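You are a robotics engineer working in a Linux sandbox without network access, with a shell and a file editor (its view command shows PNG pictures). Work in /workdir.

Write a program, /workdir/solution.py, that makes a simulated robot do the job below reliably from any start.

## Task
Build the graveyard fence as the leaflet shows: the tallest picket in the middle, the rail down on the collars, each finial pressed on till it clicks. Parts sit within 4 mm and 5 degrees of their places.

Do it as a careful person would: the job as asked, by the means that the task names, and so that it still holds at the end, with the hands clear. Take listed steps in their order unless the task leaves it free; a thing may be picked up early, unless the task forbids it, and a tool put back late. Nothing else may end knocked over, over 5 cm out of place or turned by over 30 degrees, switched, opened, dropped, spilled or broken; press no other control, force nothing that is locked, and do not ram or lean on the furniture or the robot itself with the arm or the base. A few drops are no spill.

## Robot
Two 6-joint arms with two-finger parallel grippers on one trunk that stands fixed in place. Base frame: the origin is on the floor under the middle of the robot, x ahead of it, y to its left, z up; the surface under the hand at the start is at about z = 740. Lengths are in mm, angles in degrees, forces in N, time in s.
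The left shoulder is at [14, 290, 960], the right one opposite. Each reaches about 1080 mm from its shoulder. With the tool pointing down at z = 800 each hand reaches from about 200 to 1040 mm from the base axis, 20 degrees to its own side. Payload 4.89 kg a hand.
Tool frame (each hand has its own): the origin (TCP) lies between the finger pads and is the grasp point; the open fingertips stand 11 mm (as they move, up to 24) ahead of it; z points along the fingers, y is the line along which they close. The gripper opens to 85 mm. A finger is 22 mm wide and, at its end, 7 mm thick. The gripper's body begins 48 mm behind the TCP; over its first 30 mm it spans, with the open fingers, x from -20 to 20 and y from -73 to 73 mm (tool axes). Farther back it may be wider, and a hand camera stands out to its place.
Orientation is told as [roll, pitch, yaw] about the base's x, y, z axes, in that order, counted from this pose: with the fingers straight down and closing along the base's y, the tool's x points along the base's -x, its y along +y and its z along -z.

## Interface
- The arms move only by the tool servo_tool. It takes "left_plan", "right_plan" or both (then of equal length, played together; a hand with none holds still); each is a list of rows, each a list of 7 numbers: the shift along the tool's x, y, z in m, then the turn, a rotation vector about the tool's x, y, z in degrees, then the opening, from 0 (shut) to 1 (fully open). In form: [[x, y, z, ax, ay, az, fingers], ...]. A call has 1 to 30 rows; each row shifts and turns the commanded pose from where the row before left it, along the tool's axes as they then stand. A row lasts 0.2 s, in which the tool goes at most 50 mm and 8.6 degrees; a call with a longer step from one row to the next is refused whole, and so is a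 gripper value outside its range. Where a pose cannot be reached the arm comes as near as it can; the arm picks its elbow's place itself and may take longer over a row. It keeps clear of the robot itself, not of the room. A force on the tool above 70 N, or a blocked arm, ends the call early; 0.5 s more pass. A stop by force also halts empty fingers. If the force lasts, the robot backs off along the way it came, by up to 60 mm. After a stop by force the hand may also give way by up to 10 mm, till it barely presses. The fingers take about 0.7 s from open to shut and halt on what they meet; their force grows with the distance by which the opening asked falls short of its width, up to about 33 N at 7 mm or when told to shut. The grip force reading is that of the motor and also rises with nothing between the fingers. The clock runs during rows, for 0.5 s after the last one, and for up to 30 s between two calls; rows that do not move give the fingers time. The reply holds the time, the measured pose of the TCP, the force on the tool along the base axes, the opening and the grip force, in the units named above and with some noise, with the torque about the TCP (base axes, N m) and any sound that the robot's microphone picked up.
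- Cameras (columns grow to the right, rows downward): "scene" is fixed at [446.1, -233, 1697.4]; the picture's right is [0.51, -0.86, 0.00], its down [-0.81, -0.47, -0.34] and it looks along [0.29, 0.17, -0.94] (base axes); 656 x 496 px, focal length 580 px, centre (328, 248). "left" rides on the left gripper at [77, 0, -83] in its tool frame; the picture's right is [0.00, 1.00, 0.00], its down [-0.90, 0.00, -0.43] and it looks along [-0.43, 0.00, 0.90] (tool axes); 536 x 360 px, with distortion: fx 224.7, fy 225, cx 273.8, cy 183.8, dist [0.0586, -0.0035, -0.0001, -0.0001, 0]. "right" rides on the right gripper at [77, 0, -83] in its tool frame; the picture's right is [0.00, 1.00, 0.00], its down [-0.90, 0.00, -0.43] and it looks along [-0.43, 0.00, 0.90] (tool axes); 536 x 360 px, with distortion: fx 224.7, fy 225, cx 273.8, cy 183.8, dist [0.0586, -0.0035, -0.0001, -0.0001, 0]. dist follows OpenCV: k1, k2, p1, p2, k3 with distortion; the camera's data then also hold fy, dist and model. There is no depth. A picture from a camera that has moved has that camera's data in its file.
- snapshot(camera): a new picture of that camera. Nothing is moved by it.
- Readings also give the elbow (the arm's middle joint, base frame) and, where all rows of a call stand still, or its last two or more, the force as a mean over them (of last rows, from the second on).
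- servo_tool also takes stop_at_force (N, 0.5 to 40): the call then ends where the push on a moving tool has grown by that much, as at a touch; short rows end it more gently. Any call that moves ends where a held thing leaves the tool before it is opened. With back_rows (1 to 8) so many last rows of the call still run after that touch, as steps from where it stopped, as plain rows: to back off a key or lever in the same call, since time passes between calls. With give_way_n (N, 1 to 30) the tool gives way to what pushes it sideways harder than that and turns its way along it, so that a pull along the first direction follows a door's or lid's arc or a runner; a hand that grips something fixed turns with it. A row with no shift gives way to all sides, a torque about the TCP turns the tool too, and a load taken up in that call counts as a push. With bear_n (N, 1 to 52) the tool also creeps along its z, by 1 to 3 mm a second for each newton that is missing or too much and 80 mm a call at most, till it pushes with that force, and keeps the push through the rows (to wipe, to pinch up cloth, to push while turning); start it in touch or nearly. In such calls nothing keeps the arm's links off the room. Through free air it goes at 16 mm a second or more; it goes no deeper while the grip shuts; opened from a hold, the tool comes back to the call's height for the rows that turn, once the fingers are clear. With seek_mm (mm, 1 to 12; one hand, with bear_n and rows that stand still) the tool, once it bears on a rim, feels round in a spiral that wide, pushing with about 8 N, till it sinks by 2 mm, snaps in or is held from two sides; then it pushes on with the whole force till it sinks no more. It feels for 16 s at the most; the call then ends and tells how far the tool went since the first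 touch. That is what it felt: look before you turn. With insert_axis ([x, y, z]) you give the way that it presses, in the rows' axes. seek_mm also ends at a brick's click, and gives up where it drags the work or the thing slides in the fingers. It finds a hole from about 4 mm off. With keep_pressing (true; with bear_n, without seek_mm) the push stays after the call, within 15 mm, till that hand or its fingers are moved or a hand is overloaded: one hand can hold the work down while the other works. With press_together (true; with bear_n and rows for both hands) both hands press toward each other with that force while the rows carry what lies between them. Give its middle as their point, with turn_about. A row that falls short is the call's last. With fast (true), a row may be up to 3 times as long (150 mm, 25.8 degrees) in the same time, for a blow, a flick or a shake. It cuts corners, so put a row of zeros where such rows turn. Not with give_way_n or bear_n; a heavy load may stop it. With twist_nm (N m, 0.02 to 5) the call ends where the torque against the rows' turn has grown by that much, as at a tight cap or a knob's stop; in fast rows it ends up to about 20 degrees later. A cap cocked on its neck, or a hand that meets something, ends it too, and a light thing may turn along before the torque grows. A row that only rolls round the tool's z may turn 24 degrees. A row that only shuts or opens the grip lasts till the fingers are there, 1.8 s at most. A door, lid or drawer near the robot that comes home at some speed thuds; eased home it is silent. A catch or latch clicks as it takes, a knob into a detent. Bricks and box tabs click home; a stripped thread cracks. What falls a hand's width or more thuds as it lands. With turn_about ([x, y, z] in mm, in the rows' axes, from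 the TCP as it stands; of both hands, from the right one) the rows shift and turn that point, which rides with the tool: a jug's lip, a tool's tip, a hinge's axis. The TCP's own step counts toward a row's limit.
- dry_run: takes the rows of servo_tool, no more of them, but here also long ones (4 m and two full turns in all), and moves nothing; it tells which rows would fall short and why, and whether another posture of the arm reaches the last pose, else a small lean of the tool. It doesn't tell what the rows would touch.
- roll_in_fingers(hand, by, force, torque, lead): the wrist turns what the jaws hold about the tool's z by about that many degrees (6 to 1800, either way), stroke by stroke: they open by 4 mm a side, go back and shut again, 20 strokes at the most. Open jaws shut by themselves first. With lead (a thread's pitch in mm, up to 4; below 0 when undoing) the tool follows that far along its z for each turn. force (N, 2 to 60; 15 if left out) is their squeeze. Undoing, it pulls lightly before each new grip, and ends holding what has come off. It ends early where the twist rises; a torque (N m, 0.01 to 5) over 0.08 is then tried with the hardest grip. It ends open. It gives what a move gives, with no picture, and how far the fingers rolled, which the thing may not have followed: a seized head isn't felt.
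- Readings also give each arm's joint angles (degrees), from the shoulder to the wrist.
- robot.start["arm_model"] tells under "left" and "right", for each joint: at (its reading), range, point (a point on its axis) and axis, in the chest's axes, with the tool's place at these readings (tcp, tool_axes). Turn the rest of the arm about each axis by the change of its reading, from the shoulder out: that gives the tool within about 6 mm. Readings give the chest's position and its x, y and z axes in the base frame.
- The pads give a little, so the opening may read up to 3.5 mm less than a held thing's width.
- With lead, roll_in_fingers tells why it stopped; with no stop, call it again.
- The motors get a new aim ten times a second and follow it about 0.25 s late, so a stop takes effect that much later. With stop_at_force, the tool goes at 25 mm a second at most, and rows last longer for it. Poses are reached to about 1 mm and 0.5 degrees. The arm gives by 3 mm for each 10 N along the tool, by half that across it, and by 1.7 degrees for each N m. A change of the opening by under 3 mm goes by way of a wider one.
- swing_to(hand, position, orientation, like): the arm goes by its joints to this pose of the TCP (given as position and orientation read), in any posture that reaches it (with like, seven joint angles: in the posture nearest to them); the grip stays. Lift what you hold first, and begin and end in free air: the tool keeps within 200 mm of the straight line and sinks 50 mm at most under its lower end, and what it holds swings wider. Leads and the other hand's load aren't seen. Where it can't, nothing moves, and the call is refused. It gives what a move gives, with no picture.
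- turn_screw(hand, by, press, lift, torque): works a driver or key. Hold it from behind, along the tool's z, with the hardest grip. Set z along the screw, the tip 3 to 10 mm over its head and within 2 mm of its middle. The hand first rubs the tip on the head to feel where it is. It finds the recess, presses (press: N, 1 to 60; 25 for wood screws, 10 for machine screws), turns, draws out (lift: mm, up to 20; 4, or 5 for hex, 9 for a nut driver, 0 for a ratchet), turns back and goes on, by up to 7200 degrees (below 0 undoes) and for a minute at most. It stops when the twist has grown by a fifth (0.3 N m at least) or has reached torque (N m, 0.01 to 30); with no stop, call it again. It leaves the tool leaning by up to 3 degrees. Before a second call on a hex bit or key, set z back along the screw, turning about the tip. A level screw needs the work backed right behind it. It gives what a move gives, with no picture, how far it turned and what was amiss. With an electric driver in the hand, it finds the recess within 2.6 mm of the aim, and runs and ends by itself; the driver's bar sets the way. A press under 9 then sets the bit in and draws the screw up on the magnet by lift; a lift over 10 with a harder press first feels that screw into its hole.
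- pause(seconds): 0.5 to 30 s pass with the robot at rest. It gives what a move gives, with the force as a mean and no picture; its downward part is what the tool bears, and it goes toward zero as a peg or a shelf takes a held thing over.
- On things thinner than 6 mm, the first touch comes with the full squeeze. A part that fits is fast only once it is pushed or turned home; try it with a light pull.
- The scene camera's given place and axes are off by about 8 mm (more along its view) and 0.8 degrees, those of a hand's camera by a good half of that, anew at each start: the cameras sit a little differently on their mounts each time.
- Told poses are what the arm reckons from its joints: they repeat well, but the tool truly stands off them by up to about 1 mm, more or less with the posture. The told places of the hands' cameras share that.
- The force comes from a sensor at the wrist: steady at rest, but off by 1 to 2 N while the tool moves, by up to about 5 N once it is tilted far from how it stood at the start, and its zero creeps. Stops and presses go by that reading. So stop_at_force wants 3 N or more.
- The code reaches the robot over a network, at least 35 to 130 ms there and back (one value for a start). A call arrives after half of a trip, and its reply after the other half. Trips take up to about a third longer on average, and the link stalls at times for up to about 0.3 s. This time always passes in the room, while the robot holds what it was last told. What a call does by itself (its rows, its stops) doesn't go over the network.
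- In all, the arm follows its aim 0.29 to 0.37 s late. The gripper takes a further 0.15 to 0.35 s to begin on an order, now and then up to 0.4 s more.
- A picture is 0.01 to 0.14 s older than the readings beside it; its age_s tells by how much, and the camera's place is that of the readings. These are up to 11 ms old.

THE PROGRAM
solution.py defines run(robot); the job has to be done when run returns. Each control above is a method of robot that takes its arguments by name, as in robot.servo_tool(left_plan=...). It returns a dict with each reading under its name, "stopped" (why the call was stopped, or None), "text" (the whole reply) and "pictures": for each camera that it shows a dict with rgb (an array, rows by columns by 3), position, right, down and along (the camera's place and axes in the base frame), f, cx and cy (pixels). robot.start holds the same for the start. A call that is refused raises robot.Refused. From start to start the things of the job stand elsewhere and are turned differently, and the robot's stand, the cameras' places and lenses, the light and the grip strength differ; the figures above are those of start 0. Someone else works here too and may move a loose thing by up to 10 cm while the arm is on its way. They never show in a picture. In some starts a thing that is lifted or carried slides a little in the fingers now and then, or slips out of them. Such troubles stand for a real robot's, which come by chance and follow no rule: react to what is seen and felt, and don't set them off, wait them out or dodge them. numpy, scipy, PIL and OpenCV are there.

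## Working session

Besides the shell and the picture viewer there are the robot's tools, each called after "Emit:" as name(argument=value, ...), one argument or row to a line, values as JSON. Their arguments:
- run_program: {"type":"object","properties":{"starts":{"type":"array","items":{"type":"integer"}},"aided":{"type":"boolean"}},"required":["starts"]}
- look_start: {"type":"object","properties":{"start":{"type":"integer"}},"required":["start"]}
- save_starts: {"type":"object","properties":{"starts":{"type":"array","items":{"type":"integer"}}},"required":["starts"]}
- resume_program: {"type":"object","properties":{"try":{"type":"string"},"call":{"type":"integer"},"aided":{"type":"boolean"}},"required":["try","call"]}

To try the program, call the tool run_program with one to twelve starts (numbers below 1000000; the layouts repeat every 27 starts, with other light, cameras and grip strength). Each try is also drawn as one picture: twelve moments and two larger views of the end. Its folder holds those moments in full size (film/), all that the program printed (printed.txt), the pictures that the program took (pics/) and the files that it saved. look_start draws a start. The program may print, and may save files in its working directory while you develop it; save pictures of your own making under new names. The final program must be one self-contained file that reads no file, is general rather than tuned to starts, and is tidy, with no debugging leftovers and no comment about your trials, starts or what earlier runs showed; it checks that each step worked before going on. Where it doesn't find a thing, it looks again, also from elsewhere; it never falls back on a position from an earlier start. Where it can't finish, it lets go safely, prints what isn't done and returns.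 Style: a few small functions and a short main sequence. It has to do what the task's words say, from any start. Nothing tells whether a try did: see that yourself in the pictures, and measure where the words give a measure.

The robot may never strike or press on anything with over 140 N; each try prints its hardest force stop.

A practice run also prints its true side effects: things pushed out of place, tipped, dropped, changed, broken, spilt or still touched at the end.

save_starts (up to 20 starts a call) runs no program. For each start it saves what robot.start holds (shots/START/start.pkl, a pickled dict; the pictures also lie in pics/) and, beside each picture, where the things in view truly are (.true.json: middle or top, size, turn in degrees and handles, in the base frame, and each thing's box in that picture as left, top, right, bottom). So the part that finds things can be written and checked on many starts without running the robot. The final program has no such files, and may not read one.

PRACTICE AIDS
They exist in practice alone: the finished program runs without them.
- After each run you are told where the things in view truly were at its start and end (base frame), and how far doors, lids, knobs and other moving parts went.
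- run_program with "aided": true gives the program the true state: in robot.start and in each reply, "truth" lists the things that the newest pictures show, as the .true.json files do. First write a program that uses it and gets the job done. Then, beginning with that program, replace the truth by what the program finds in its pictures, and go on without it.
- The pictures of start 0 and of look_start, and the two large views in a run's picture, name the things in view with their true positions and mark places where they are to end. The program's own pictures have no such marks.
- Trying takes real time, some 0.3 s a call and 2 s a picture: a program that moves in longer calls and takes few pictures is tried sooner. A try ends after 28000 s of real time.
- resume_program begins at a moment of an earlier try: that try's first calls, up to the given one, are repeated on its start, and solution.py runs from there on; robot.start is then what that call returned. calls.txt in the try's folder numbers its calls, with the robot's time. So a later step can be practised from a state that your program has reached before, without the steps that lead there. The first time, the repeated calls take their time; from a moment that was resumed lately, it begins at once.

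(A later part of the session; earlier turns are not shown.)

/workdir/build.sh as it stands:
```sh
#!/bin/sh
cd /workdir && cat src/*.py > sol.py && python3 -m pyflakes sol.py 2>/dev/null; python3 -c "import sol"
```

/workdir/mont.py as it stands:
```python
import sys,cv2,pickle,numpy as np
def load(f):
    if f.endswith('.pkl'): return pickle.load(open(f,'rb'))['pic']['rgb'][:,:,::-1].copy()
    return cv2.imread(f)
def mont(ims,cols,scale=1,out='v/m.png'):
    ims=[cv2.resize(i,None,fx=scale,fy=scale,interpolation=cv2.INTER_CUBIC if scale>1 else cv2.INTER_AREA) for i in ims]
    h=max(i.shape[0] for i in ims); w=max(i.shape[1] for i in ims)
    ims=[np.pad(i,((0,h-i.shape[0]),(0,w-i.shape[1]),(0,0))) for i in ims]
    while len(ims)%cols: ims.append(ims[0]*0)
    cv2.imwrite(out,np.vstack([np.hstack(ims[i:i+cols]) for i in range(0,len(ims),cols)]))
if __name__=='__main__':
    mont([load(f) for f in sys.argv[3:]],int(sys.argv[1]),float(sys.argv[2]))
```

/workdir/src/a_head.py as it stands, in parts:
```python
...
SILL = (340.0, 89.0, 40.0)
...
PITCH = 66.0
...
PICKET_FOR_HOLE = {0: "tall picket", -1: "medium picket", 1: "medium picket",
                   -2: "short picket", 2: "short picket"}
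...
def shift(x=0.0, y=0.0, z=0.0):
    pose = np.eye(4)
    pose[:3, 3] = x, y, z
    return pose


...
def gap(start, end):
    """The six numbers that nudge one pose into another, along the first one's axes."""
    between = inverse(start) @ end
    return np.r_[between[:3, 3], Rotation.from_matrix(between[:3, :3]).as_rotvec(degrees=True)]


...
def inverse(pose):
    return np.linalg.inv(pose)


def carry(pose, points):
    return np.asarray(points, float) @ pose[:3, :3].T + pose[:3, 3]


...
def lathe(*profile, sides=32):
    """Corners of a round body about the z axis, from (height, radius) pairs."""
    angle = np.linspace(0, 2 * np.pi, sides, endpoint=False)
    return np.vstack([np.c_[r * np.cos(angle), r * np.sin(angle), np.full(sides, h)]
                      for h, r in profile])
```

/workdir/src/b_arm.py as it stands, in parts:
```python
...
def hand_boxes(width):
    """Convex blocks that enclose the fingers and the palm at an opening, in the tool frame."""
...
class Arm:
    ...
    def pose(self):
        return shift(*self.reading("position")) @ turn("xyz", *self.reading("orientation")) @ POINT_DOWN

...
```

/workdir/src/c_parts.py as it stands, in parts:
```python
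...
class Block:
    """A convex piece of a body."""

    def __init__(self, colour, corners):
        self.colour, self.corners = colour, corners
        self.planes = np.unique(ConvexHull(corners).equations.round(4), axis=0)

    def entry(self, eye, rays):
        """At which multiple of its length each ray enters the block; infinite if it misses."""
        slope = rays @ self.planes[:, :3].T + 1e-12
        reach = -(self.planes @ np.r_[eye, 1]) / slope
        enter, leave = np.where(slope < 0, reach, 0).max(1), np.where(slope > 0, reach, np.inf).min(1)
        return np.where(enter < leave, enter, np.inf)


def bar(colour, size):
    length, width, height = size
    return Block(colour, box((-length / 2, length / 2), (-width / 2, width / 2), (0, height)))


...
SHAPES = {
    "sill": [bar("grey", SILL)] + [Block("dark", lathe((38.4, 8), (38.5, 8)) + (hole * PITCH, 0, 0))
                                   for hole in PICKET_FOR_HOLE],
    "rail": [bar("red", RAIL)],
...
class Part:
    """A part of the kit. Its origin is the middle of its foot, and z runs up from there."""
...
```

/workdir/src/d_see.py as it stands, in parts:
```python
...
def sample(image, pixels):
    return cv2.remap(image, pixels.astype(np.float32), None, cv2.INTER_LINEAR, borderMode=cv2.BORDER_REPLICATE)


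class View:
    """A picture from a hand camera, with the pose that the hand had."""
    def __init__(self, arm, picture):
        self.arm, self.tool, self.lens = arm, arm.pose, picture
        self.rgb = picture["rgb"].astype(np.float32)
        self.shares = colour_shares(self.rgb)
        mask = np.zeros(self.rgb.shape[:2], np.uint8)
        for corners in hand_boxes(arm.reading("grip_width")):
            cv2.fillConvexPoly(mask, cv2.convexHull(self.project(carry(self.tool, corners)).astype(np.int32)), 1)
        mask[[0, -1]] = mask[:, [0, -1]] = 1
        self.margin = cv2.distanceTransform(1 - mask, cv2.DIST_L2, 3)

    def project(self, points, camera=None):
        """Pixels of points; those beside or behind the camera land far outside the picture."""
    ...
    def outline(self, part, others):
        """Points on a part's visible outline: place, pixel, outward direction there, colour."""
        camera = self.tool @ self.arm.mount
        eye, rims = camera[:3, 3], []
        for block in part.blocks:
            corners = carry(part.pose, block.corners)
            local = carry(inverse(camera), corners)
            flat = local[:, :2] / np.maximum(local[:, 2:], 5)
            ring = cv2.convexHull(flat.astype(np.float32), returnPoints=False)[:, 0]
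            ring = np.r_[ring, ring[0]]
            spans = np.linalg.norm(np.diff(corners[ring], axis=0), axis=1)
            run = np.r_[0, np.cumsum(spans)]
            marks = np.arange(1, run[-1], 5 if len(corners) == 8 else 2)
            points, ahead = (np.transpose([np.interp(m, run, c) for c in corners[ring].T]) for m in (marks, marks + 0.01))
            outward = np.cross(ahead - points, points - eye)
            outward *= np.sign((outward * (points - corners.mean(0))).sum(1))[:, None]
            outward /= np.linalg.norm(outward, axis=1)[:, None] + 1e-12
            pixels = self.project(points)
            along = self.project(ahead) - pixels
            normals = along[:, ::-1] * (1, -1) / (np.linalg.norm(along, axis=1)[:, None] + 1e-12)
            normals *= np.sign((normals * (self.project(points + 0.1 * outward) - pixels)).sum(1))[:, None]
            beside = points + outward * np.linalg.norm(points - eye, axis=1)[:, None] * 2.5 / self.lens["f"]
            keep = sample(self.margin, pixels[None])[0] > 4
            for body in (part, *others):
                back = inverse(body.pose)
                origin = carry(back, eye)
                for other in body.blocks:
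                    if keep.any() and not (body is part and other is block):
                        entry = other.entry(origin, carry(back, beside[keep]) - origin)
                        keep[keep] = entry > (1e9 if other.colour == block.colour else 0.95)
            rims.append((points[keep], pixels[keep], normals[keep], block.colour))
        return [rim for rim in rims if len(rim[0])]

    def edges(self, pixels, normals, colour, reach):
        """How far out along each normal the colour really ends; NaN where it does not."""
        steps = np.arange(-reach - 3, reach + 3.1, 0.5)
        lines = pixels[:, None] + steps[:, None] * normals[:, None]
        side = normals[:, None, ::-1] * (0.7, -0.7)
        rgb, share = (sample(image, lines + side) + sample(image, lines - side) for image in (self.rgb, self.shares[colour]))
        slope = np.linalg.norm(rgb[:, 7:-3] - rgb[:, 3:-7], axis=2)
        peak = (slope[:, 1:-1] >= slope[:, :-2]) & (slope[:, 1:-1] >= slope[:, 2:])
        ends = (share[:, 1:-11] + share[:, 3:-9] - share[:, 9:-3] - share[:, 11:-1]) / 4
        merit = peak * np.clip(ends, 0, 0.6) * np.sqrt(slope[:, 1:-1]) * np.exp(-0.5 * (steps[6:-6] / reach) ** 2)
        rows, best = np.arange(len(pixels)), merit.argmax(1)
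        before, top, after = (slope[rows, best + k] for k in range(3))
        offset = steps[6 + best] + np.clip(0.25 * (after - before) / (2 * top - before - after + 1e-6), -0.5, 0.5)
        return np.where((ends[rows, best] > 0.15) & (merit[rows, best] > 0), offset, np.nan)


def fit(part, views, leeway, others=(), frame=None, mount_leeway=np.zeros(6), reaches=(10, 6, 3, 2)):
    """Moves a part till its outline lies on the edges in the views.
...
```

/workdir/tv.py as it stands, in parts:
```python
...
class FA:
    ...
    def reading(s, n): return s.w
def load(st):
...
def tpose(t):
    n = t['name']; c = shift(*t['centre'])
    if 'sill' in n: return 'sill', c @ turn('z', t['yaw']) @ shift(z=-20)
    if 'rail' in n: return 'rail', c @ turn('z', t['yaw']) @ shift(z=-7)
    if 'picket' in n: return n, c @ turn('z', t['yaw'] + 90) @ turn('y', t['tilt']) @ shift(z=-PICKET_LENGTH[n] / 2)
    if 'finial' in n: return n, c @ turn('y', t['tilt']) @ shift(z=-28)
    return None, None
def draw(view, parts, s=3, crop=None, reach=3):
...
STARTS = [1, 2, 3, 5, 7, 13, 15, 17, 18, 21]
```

View /workdir/v/m.png

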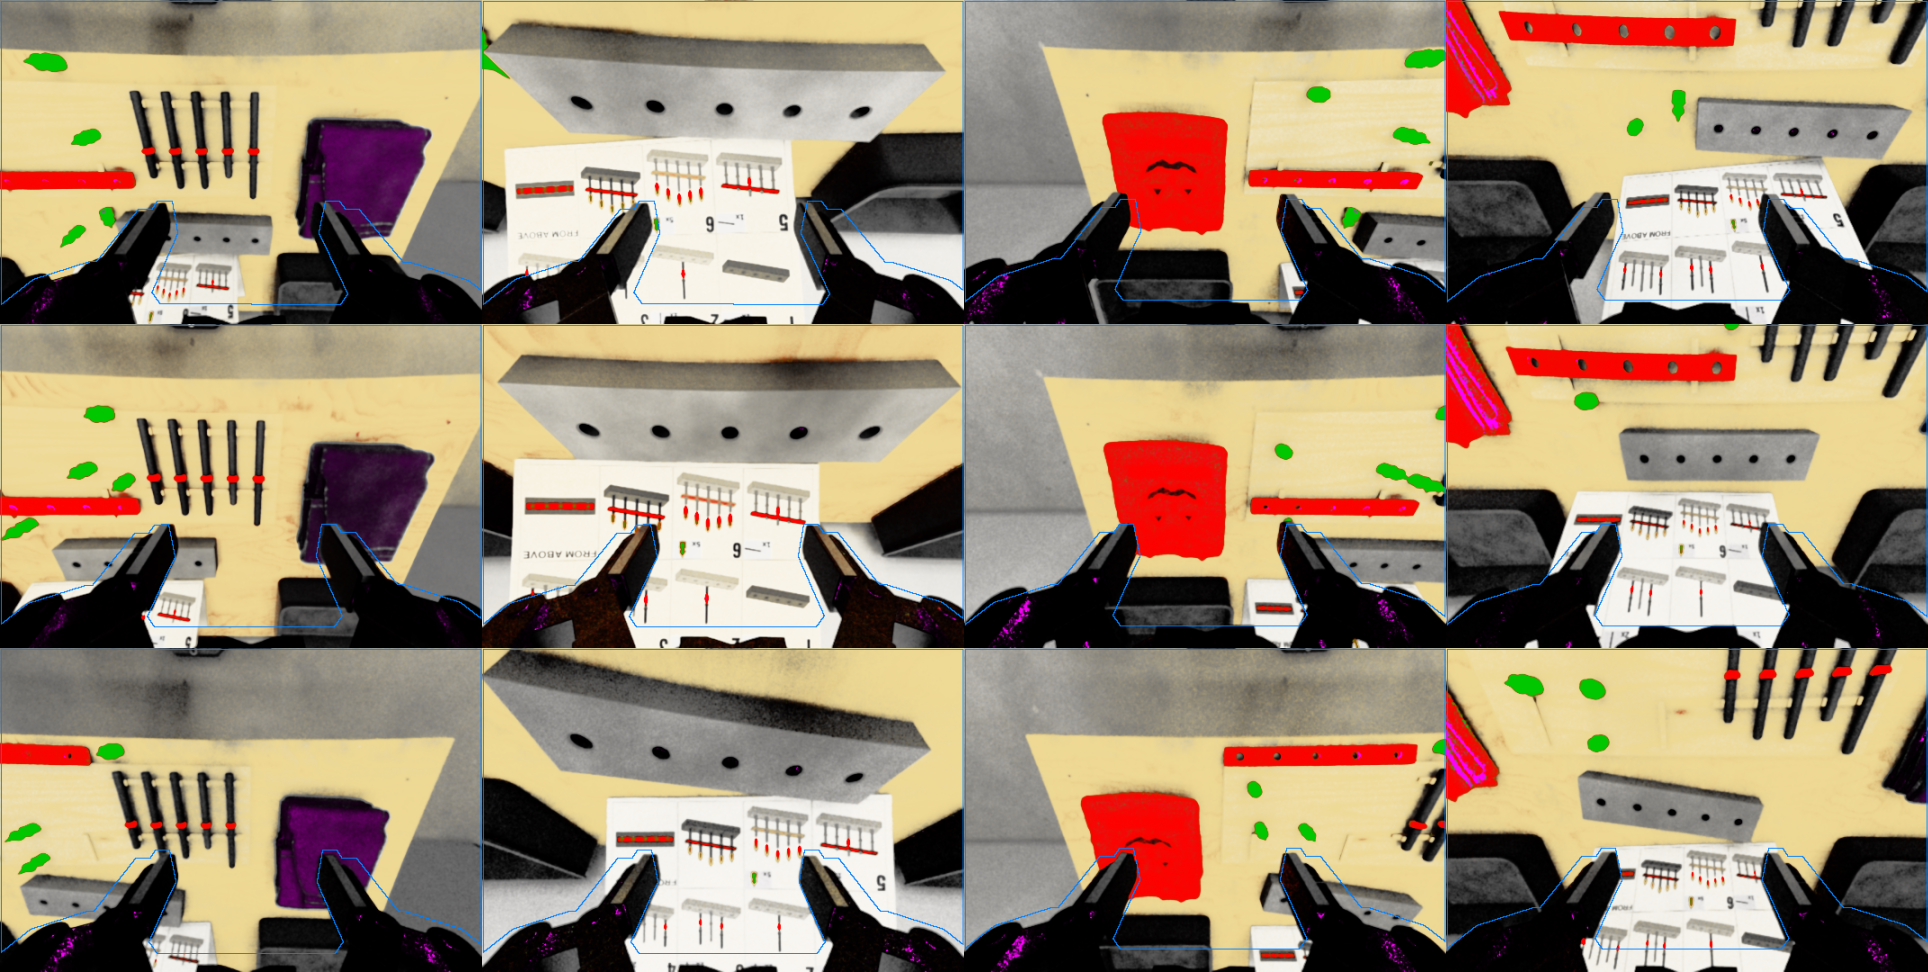

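```bash
cd /workdir && python3 - <<'E'
import re
p='src/c_parts.py'; s=open(p).read()
s=s.replace('''    "sill": [bar("grey", SILL)] + [Block("dark", lathe((38.4, 8), (38.5, 8)) + (hole * PITCH, 0, 0))
                                   for hole in PICKET_FOR_HOLE],''','''    "sill": [bar(None, SILL), bar("grey", SILL, bottom=SILL[2] - 0.1),
             *(Block("dark", lathe((38.4, 8), (38.5, 8)) + (hole * PITCH, 0, 0)) for hole in PICKET_FOR_HOLE)],''')
s=s.replace('def bar(colour, size):','def bar(colour, size, bottom=0.0):').replace('(0, height)))','(bottom, height)))')
s=s.replace('"""A convex piece of a body."""','"""A convex piece of a body. Only those with a colour are looked for in pictures."""')
open(p,'w').write(s)
p='src/d_see.py'; s=open(p).read()
s=s.replace('''        mask = np.zeros(self.rgb.shape[:2], np.uint8)
        for corners in hand_boxes(arm.reading("grip_width")):
            cv2.fillConvexPoly(mask, cv2.convexHull(self.project(carry(self.tool, corners)).astype(np.int32)), 1)
        mask[[0, -1]] = mask[:, [0, -1]] = 1
        self.margin = cv2.distanceTransform(1 - mask, cv2.DIST_L2, 3)
''','''        self.hand = [carry(self.tool, corners) for corners in hand_boxes(arm.reading("grip_width"))]

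    @property
    def margin(self):
        """Each pixel's distance from the fingers or the picture's border."""
        clear = np.pad(np.ones(np.subtract(self.rgb.shape[:2], 2), np.uint8), 1)
        for corners in self.hand:
            cv2.fillConvexPoly(clear, cv2.convexHull(self.project(corners).astype(np.int32)), 0)
        return cv2.distanceTransform(clear, cv2.DIST_L2, 3)
''')
s=s.replace('''        eye, rims = camera[:3, 3], []
        for block in part.blocks:
''','''        eye, margin, rims = camera[:3, 3], self.margin, []
        for block in (block for block in part.blocks if block.colour):
''').replace('sample(self.margin, pixels[None])','sample(margin, pixels[None])')
s=s.replace('''ends = (share[:, 1:-11] + share[:, 3:-9] - share[:, 9:-3] - share[:, 11:-1]) / 4''','''ends = (share[:, 1:-11] + share[:, 3:-9]) / 4 * (1 - 0.17 * (share[:, 9:-3] + share[:, 11:-1]))''')
s=s.replace('''merit = peak * np.clip(ends, 0, 0.6) * np.sqrt(slope[:, 1:-1]) * np.exp''','''merit = peak * np.minimum(ends, 0.6) * slope[:, 1:-1] * np.exp''')
s=s.replace('''np.where((ends[rows, best] > 0.15) & (merit[rows, best] > 0), offset, np.nan)''','''np.where(merit[rows, best] > 4, offset, np.nan)''')
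open(p,'w').write(s)
E
./build.sh; cat > t1.py <<'E'
from tv import *
ims=[]
M={}
for st in STARTS:
    arms,V,T=load(st)
    t=[t for t in T if 'sill' in t['name']][0]
    for side in arms:
        s=Part(*tpose(t)); vs=[v for v in V if v.arm.side==side and v.name=='sill']
        t0=time.time()
        q=fit(s,vs,(8,8,.5,.1,.1,3),mount_leeway=(5,5,8,.7,.7,.7),reaches=(16,10,6,3,2,2))
        res=[]
        for v in vs:
            e=np.concatenate([v.edges(px,n,c,2) for _,px,n,c in v.outline(s,())]); res.append(np.nanmedian(abs(e)))
        print(st,side,q,'sill',gap(tpose(t)[1],s.pose),'mount',gap(arms[side].told_mount,arms[side].mount),np.array(res),round(time.time()-t0,1))
        M[st,side]=arms[side].mount
        if st==18 and side=='left': ims=[draw(v,[s],2) for v in vs]
pickle.dump(M,open('v/mounts.pkl','wb'))
mont(ims,2,0.9)
E
python3 t1.py
```

```text
1 left (np.int64(1034), np.int64(7)) sill [ 0.16  1.1  -0.39  0.01 -0.01  0.07] mount [ 0.1   0.82  7.34 -0.3   0.29 -0.22] [0.21 0.19 0.16 0.2 ] 0.3
1 right (np.int64(1046), np.int64(18)) sill [ 0.57 -0.03 -0.2  -0.04 -0.02  0.2 ] mount [ 0.14 -2.63 -5.31  0.46  0.11  0.37] [0.24 0.2  0.17 0.21] 0.3
2 left (np.int64(1026), np.int64(22)) sill [-0.23  0.34 -0.48  0.02  0.02 -0.13] mount [-0.08  0.59 -1.5  -0.09 -0.08 -0.14] [0.31 0.33 0.22 0.22] 0.3
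2 right (np.int64(1109), np.int64(24)) sill [-0.64 -0.34 -0.02  0.   -0.03 -0.1 ] mount [-0.5  -2.76 -7.79 -0.32  0.17 -0.03] [0.12 0.21 0.1  0.16] 0.3
3 left (np.int64(1087), np.int64(20)) sill [-0.57 -0.16 -0.31 -0.03  0.06  0.11] mount [-2.9   1.91  0.97 -0.02 -0.05 -0.27] [0.15 0.2  0.21 0.19] 0.2
3 right (np.int64(1030), np.int64(19)) sill [ 0.82  0.43 -0.27 -0.   -0.05  0.13] mount [-4.62  1.59 -1.07 -0.31 -0.18 -0.11] [0.24 0.25 0.17 0.19] 0.3
5 left (np.int64(1027), np.int64(29)) sill [ 0.88  0.77 -0.84  0.06  0.03  0.54] mount [ 6.02  0.75 -4.24 -0.13 -0.29 -0.17] [0.27 0.22 0.18 0.19] 0.2
5 right (np.int64(1087), np.int64(26)) sill [ 0.65  0.3   0.06  0.07 -0.01  0.47] mount [ 5.2   6.73 -0.14 -0.04 -0.4  -0.6 ] [0.17 0.19 0.23 0.16] 0.2
7 left (np.int64(1083), np.int64(38)) sill [-0.18  0.44  0.54  0.04  0.06 -0.36] mount [ 0.37 -2.29 -0.88 -0.29  0.19  0.25] [0.14 0.14 0.24 0.21] 0.3
7 right (np.int64(1039), np.int64(18)) sill [-0.27  0.23 -0.18 -0.02  0.02 -0.52] mount [-2.57 -4.24 -1.48 -0.56 -0.24  0.04] [0.28 0.16 0.19 0.22] 0.2
13 left (np.int64(1044), np.int64(9)) sill [ 0.49  0.14  0.27  0.03 -0.03 -0.23] mount [-1.39  2.18 -3.21 -0.03 -0.13 -0.4 ] [0.16 0.18 0.14 0.17] 0.3
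13 right (np.int64(1026), np.int64(32)) sill [ 0.05  0.09 -0.32  0.06  0.01 -0.09] mount [ 0.34  3.03 -6.3   0.19  0.51 -0.19] [0.17 0.24 0.15 0.25] 0.2
15 left (np.int64(1106), np.int64(18)) sill [-0.5  -0.01  0.45  0.01  0.05  0.17] mount [  0.13   3.2  -14.96  -0.42  -0.42  -0.12] [0.19 0.17 0.23 0.18] 0.3
15 right (np.int64(1011), np.int64(23)) sill [-0.68 -0.   -0.66 -0.03 -0.02  0.17] mount [ 1.72  0.81 13.27 -0.07 -0.29 -0.03] [0.17 0.21 0.19 0.19] 0.3
17 left (np.int64(1053), np.int64(3)) sill [ 0.37 -0.76 -0.5  -0.04  0.03  0.  ] mount [-2.8   0.31 -4.25 -0.03  0.27 -0.1 ] [0.15 0.15 0.17 0.16] 0.3
17 right (np.int64(1032), np.int64(13)) sill [ 0.4  -0.41 -0.46 -0.02  0.01 -0.  ] mount [ 2.38 -0.63  9.17  0.94 -0.11  0.46] [0.24 0.2  0.15 0.19] 0.3
18 left (np.int64(1120), np.int64(23)) sill [-0.36  0.15 -0.25  0.04  0.02 -0.14] mount [ 0.53 -0.6  -6.2   0.34 -0.52 -0.51] [0.18 0.19 0.21 0.19] 0.4
18 right (np.int64(1049), np.int64(19)) sill [-0.78 -0.04  0.23  0.02 -0.03  0.11] mount [ 2.03 -0.67 -3.95 -0.11 -0.28 -0.47] [0.17 0.19 0.21 0.19] 0.3
21 left (np.int64(1024), np.int64(32)) sill [ 0.39 -0.08  0.08  0.   -0.03 -0.33] mount [-1.82  0.88 -3.7  -0.26  0.14  0.03] [0.25 0.38 0.19 0.23] 0.3
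21 right (np.int64(1022), np.int64(22)) sill [ 0.33 -0.27 -0.51  0.08 -0.02 -0.11] mount [ 5.14  5.64  1.32  0.07 -0.21 -0.08] [0.24 0.18 0.11 0.16] 0.3
```

View /workdir/v/m.png

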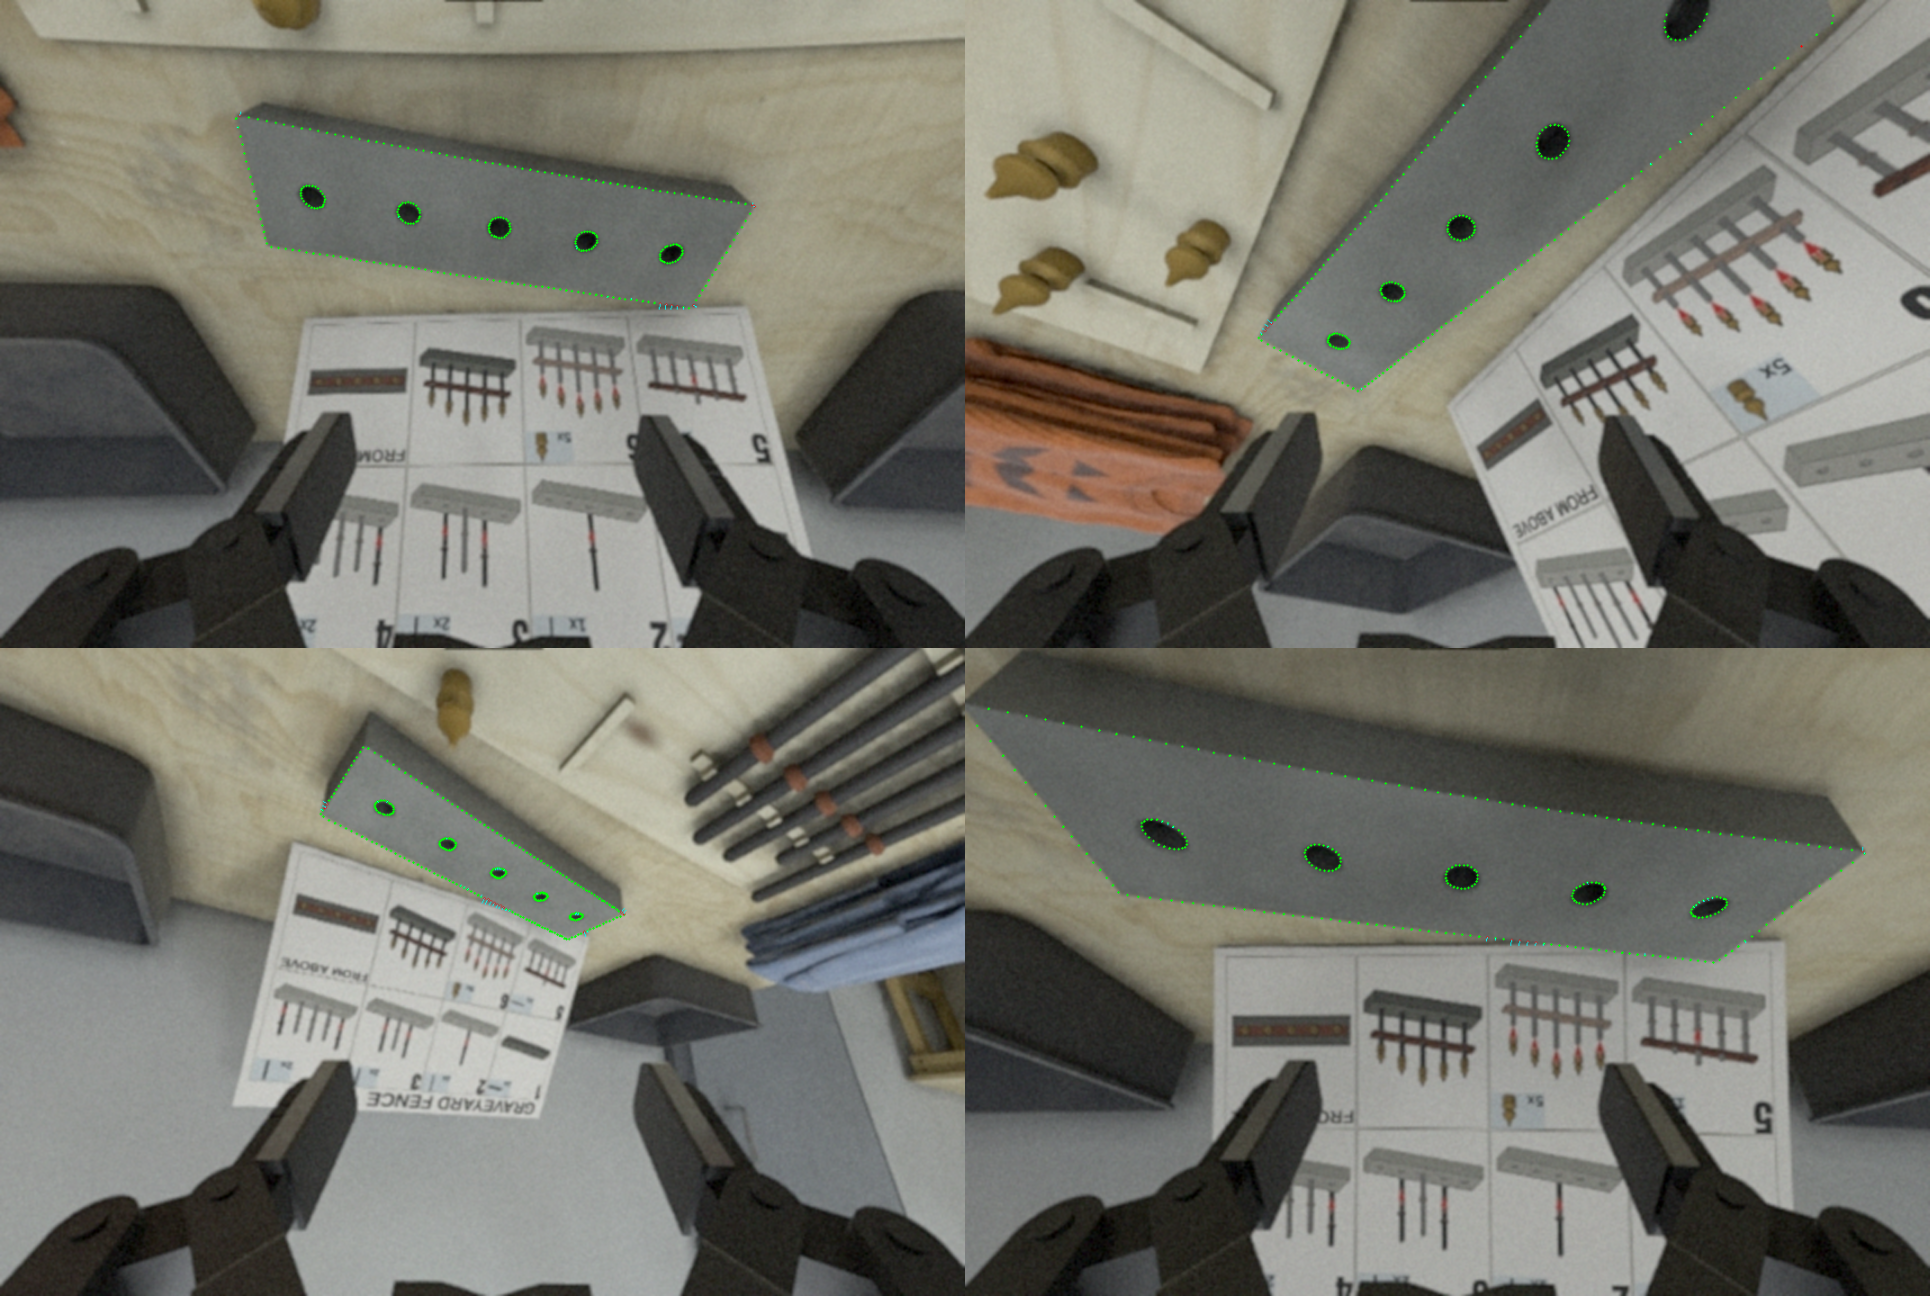

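```bash
cd /workdir && cat > t2.py <<'E'
from tv import *
for st in (2,5,15,21):
    arms,V,T=load(st)
    t=[t for t in T if 'sill' in t['name']][0]
    for side in arms:
        out=[]
        for k in (0.98,0.99,1,1.01,1.02):
            arms[side].mount=arms[side].told_mount
            s=Part(*tpose(t)); vs=[v for v in V if v.arm.side==side]
            for v in vs: v.lens['f']=224.7*k; v.lens['fy']=225*k
            q=fit(s,vs,(8,8,2,.1,.1,3),mount_leeway=(5,5,8,.7,.7,.7),reaches=(16,10,6,3,2,2))
            e=np.concatenate([v.edges(px,n,c,2) for v in vs for _,px,n,c in v.outline(s,())])
            out.append('%.3f z%.1f m%.1f'%(np.nanmean(np.minimum(abs(e),.8)),s.pose[2,3]-740,gap(arms[side].told_mount,arms[side].mount)[2]))
        print(st,side,*out,sep=' | ')
E
python3 t2.py; python3 -c "
import pickle
for st in (2,5,15):
  V=pickle.load(open(f'/workdir/runs/007_start{st}/views.pkl','rb'))
  print([{k:v['pic'][k] for k in ('f','fy','cx','cy','dist')} for v in (V[0],V[-1])])"
cat > t3.py <<'E'
from tv import *
M=pickle.load(open('v/mounts.pkl','rb'))
E={}
for st in STARTS:
    arms,V,T=load(st)
    for side in arms: arms[side].mount=M[st,side]
    P=[Part(*tpose(t)) for t in T if tpose(t)[0]]
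    for p in P:
        p0=p.pose; m0=p.middle
        q=fit(p,[v for v in V if v.name=='survey'],(5,5,4,3,3,3),others=[o for o in P if o is not p],reaches=(5,3,2))
        E.setdefault(p.name.split()[-1],[]).append(np.r_[p.middle-m0,np.degrees(np.arccos(min(1,p.pose[:3,2]@p0[:3,2]))),q])
    if st==5: mont([draw(V[0],P,3,(0,40,320,290)),draw(V[9],P,3,(50,0,370,250))],2,1)
for k,e in E.items(): e=np.array(e); print(k,len(e),'med',np.median(e,0),'sd',e.std(0),'max',abs(e).max(0))
E
python3 t3.py
```

```text
2 | left | 0.387 z2.2 m1.4 | 0.329 z0.9 m-0.1 | 0.299 z-0.3 m-1.6 | 0.308 z-1.6 m-3.0 | 0.352 z-2.9 m-4.6
2 | right | 0.356 z1.7 m-4.2 | 0.280 z0.9 m-6.0 | 0.202 z0.2 m-7.8 | 0.221 z-0.2 m-9.8 | 0.295 z-0.5 m-11.9
5 | left | 0.343 z1.6 m-1.2 | 0.276 z0.1 m-2.5 | 0.243 z-1.4 m-3.9 | 0.256 z-3.0 m-5.3 | 0.312 z-4.3 m-6.9
5 | right | 0.322 z0.7 m3.6 | 0.249 z0.5 m1.7 | 0.234 z0.2 m-0.3 | 0.315 z-0.2 m-2.2 | 0.393 z-0.4 m-4.3
15 | left | 0.278 z2.0 m-11.2 | 0.233 z1.8 m-13.4 | 0.240 z1.6 m-15.6 | 0.285 z1.5 m-17.6 | 0.333 z1.5 m-19.8
15 | right | 0.349 z4.2 m14.9 | 0.291 z1.7 m14.1 | 0.247 z-0.6 m13.3 | 0.251 z-2.8 m12.5 | 0.295 z-5.1 m11.6
21 | left | 0.379 z2.7 m-0.6 | 0.331 z1.6 m-2.2 | 0.298 z0.4 m-3.8 | 0.303 z-0.8 m-5.3 | 0.334 z-2.0 m-6.8
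21 | right | 0.303 z2.1 m4.3 | 0.255 z0.9 m2.8 | 0.227 z-0.3 m1.3 | 0.248 z-1.7 m-0.1 | 0.305 z-2.9 m-1.7
[{'f': 224.7, 'fy': 225.0, 'cx': 273.8, 'cy': 183.8, 'dist': array([ 0.0586, -0.0035, -0.0001, -0.0001,  0.    ])}, {'f': 224.7, 'fy': 225.0, 'cx': 273.8, 'cy': 183.8, 'dist': array([ 0.0586, -0.0035, -0.0001, -0.0001,  0.    ])}]
[{'f': 224.7, 'fy': 225.0, 'cx': 273.8, 'cy': 183.8, 'dist': array([ 0.0586, -0.0035, -0.0001, -0.0001,  0.    ])}, {'f': 224.7, 'fy': 225.0, 'cx': 273.8, 'cy': 183.8, 'dist': array([ 0.0586, -0.0035, -0.0001, -0.0001,  0.    ])}]
[{'f': 224.7, 'fy': 225.0, 'cx': 273.8, 'cy': 183.8, 'dist': array([ 0.0586, -0.0035, -0.0001, -0.0001,  0.    ])}, {'f': 224.7, 'fy': 225.0, 'cx': 273.8, 'cy': 183.8, 'dist': array([ 0.0586, -0.0035, -0.0001, -0.0001,  0.    ])}]
sill 10 med [  -0.45    0.12    0.17    0.56 1229.5    34.5 ] sd [ 0.29  0.81  0.71  0.54 61.16 13.29] max [   0.9     1.73    1.34    2.1  1294.     49.  ]
picket 50 med [ -0.61   0.22  -0.6    0.32 558.    61.  ] sd [  0.51   0.47   0.87   0.18 141.38  26.78] max [   1.61    1.05    2.07    0.64 1039.    136.  ]
rail 10 med [  0.03  -0.12  -0.62   0.7  574.    22.  ] sd [  0.53   0.46   0.91   1.99 110.91  22.65] max [  1.29   0.95   2.51   5.88 675.    72.  ]
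finial 50 med [ -0.18   0.43   0.2    0.7  275.5   41.  ] sd [  0.55   0.82   0.89   0.88 121.01  20.39] max [  1.25   1.88   2.39   4.18 669.   106.  ]
```

View /workdir/v/m.png

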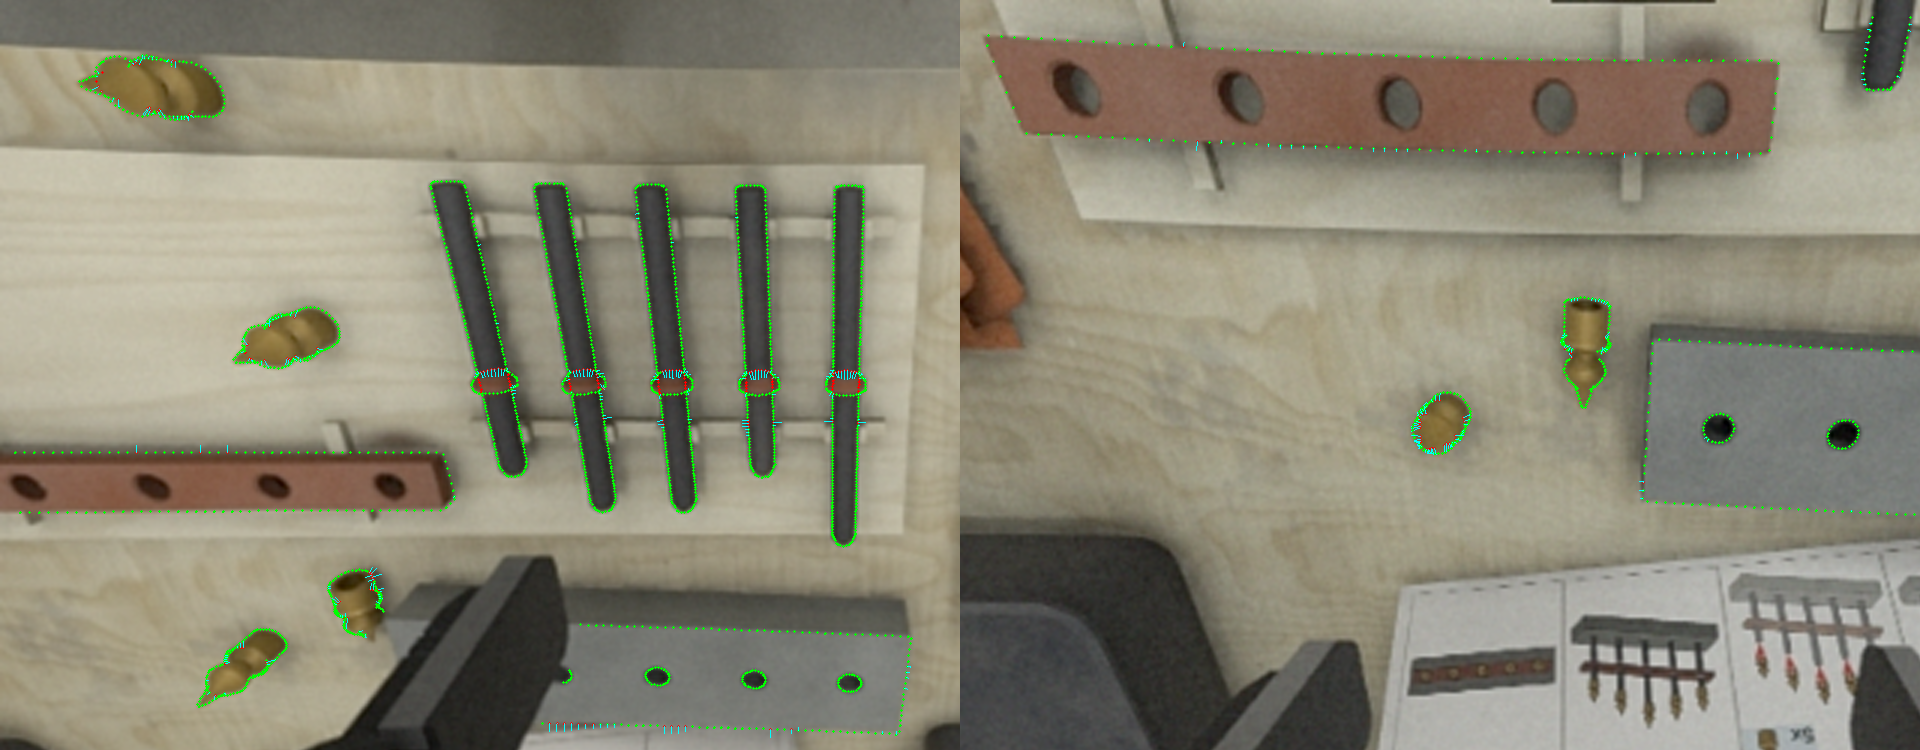

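```bash
cd /workdir && python3 - <<'E'
p='src/d_see.py'; s=open(p).read()
s=s.replace('''                        entry = other.entry(origin, carry(back, beside[keep]) - origin)
                        keep[keep] = entry > (1e9 if other.colour == block.colour else 0.95)
''','''                        alike = other.colour == block.colour
                        entry = other.entry(origin, carry(back, (beside if alike else points)[keep]) - origin)
                        keep[keep] = entry > (1e9 if alike else 0.98)
''')
open(p,'w').write(s)
E
./build.sh; cat > t4.py <<'E'
from tv import *
import glob
def loadc(files):
    out=[];arms={}
    for f in files:
        d=pickle.load(open(f,'rb')); pic=d['pic']; T=d['T']
        side=d.get('side')
        cam=shift(*pic['position']); cam[:3,:3]=np.transpose([pic['right'],pic['down'],pic['along']])
        m=inverse(T)@cam
        key='L' if np.linalg.norm(m[:3,3]-(77,0,-83))>0.6 else 'R'
        a=arms.setdefault(key,FA(key,m)); a.pose=T; a.w=d.get('w',85)
        v=View(a,pic); v.name=f.split('/')[-1][:-4]; v.truth=d['truth'] if isinstance(d['truth'],list) else d['truth']['things']; v.m=m
        out.append(v)
    return arms,out
if __name__=='__main__':
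  for pat in ('runs/003_start0/*.pkl','runs/00[56]_start9/*.pkl'):
    arms,V=loadc(sorted(glob.glob(pat)))
    for v in V: print(v.name,v.arm.side,v.m[:3,3].round(1),v.tool[:3,3].round(),end=' ; ')
    print()
E
python3 t4.py
```

```text
a1 R [ 76.7   0.1 -82.8] [ 690. -200.  900.] ; a2 R [ 77.   -0.1 -83.1] [ 600. -185.  871.] ; a3 R [ 76.7   0.1 -83.1] [ 630. -185.  829.] ; a4 R [ 76.9   0.1 -82.7] [ 800. -237.  830.] ; a5 R [ 77.1  -0.1 -83.2] [ 899. -131.  900.] ; a6 R [ 76.7  -0.  -83. ] [ 910. -132.  830.] ; b1 L [ 78.    0.4 -82. ] [700.  63. 900.] ; b2 L [ 78.   0. -82.] [700.  65. 831.] ; b3 L [ 77.3   0.2 -81.9] [700.  64. 830.] ; b4 L [ 78.2  -0.2 -82.9] [700.  64. 830.] ; b5 L [ 77.3  -1.5 -82.8] [700. 164. 829.] ; b6 L [ 77.4  -1.5 -82.7] [700. 163. 829.] ; 
p1 L [ 77.5   0.4 -81.6] [532. 195. 777.] ; p2_0 L [ 78.   -0.2 -83.7] [749. -49. 872.] ; p2_1 L [ 78.    0.  -83.5] [ 750. -115.  872.] ; p2_2 L [ 78.3  -0.1 -83.5] [750.  16. 871.] ; p2_3 L [ 78.1   0.1 -84. ] [ 748. -182.  872.] ; p2_4 L [ 78.    0.7 -83.3] [749.  78. 872.] ; p3 L [ 78.    0.3 -83.5] [ 626.   77. 1001.] ; r0 R [ 77.   0. -83.] [ 619. -308.  818.] ; r1 R [ 77.    0.2 -83. ] [ 620. -308.  780.] ; r2 R [ 76.9   0.2 -83.1] [ 618. -308. 1018.] ; r3 R [ 76.9  -0.2 -82.7] [ 760. -153.  994.] ; r4 L [ 78.2   0.1 -83.6] [ 561.  152. 1020.] ; r5_-8 L [ 78.1  -0.1 -83.5] [ 561.  152. 1020.] ; r5_15 L [ 78.2  -0.  -83.5] [ 561.  152. 1020.] ; r5_40 L [ 78.2  -0.  -83.5] [ 561.  152. 1020.] ; r5_65 L [ 78.2  -0.  -83.5] [ 561.  152. 1020.] ; r5_90 L [ 78.2  -0.  -83.5] [ 561.  152. 1020.] ; r6 L [ 78.2  -0.2 -83.6] [ 561.  152. 1020.] ; f0_0 R [ 76.9  -0.2 -82.9] [ 477. -317.  830.] ; f0_1 R [ 76.8  -0.  -83.1] [ 533. -263.  836.] ; f0_2 R [ 77.2   0.2 -83.4] [ 410. -187.  823.] ; f0_3 R [ 76.8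   0.2 -83. ] [ 456. -146.  832.] ; f0_4 R [ 77.    0.1 -83.1] [407. -21. 841.] ; f1_0 R [ 77.    0.1 -83.5] [ 756. -187.  946.] ; f1_1 R [ 76.8   0.1 -83. ] [755.  76. 951.] ; f1_2 R [ 76.7  -0.2 -83.1] [ 759. -120.  971.] ; f1_3 R [ 76.9   0.2 -83.2] [753.  11. 972.] ; f1_4 R [ 77.2   0.3 -83. ] [ 755.  -56. 1015.] ; f2_0 R [ 76.8  -0.2 -83.2] [ 756. -186.  923.] ; f2_1 R [ 76.9  -0.  -83.1] [755.  77. 929.] ; f2_2 R [ 77.1  -0.3 -83.1] [ 760. -120.  948.] ; f2_3 R [ 76.8  -0.2 -83.2] [752.  11. 950.] ; f2_4 R [ 76.8   0.1 -83. ] [754. -55. 992.] ; f3_0 L [ 78.1  -0.4 -83.8] [ 500.  250. 1020.] ; f3_1 L [ 78.2  -0.4 -83.8] [ 500.  250. 1020.] ; f3_2 L [ 78.1  -0.4 -83.8] [ 500.  250. 1020.] ; f3_3 L [ 78.1  -0.5 -83.8] [ 500.  250. 1020.] ; f3_4 L [ 78.2  -0.4 -83.8] [ 500.  250. 1020.] ; 
```

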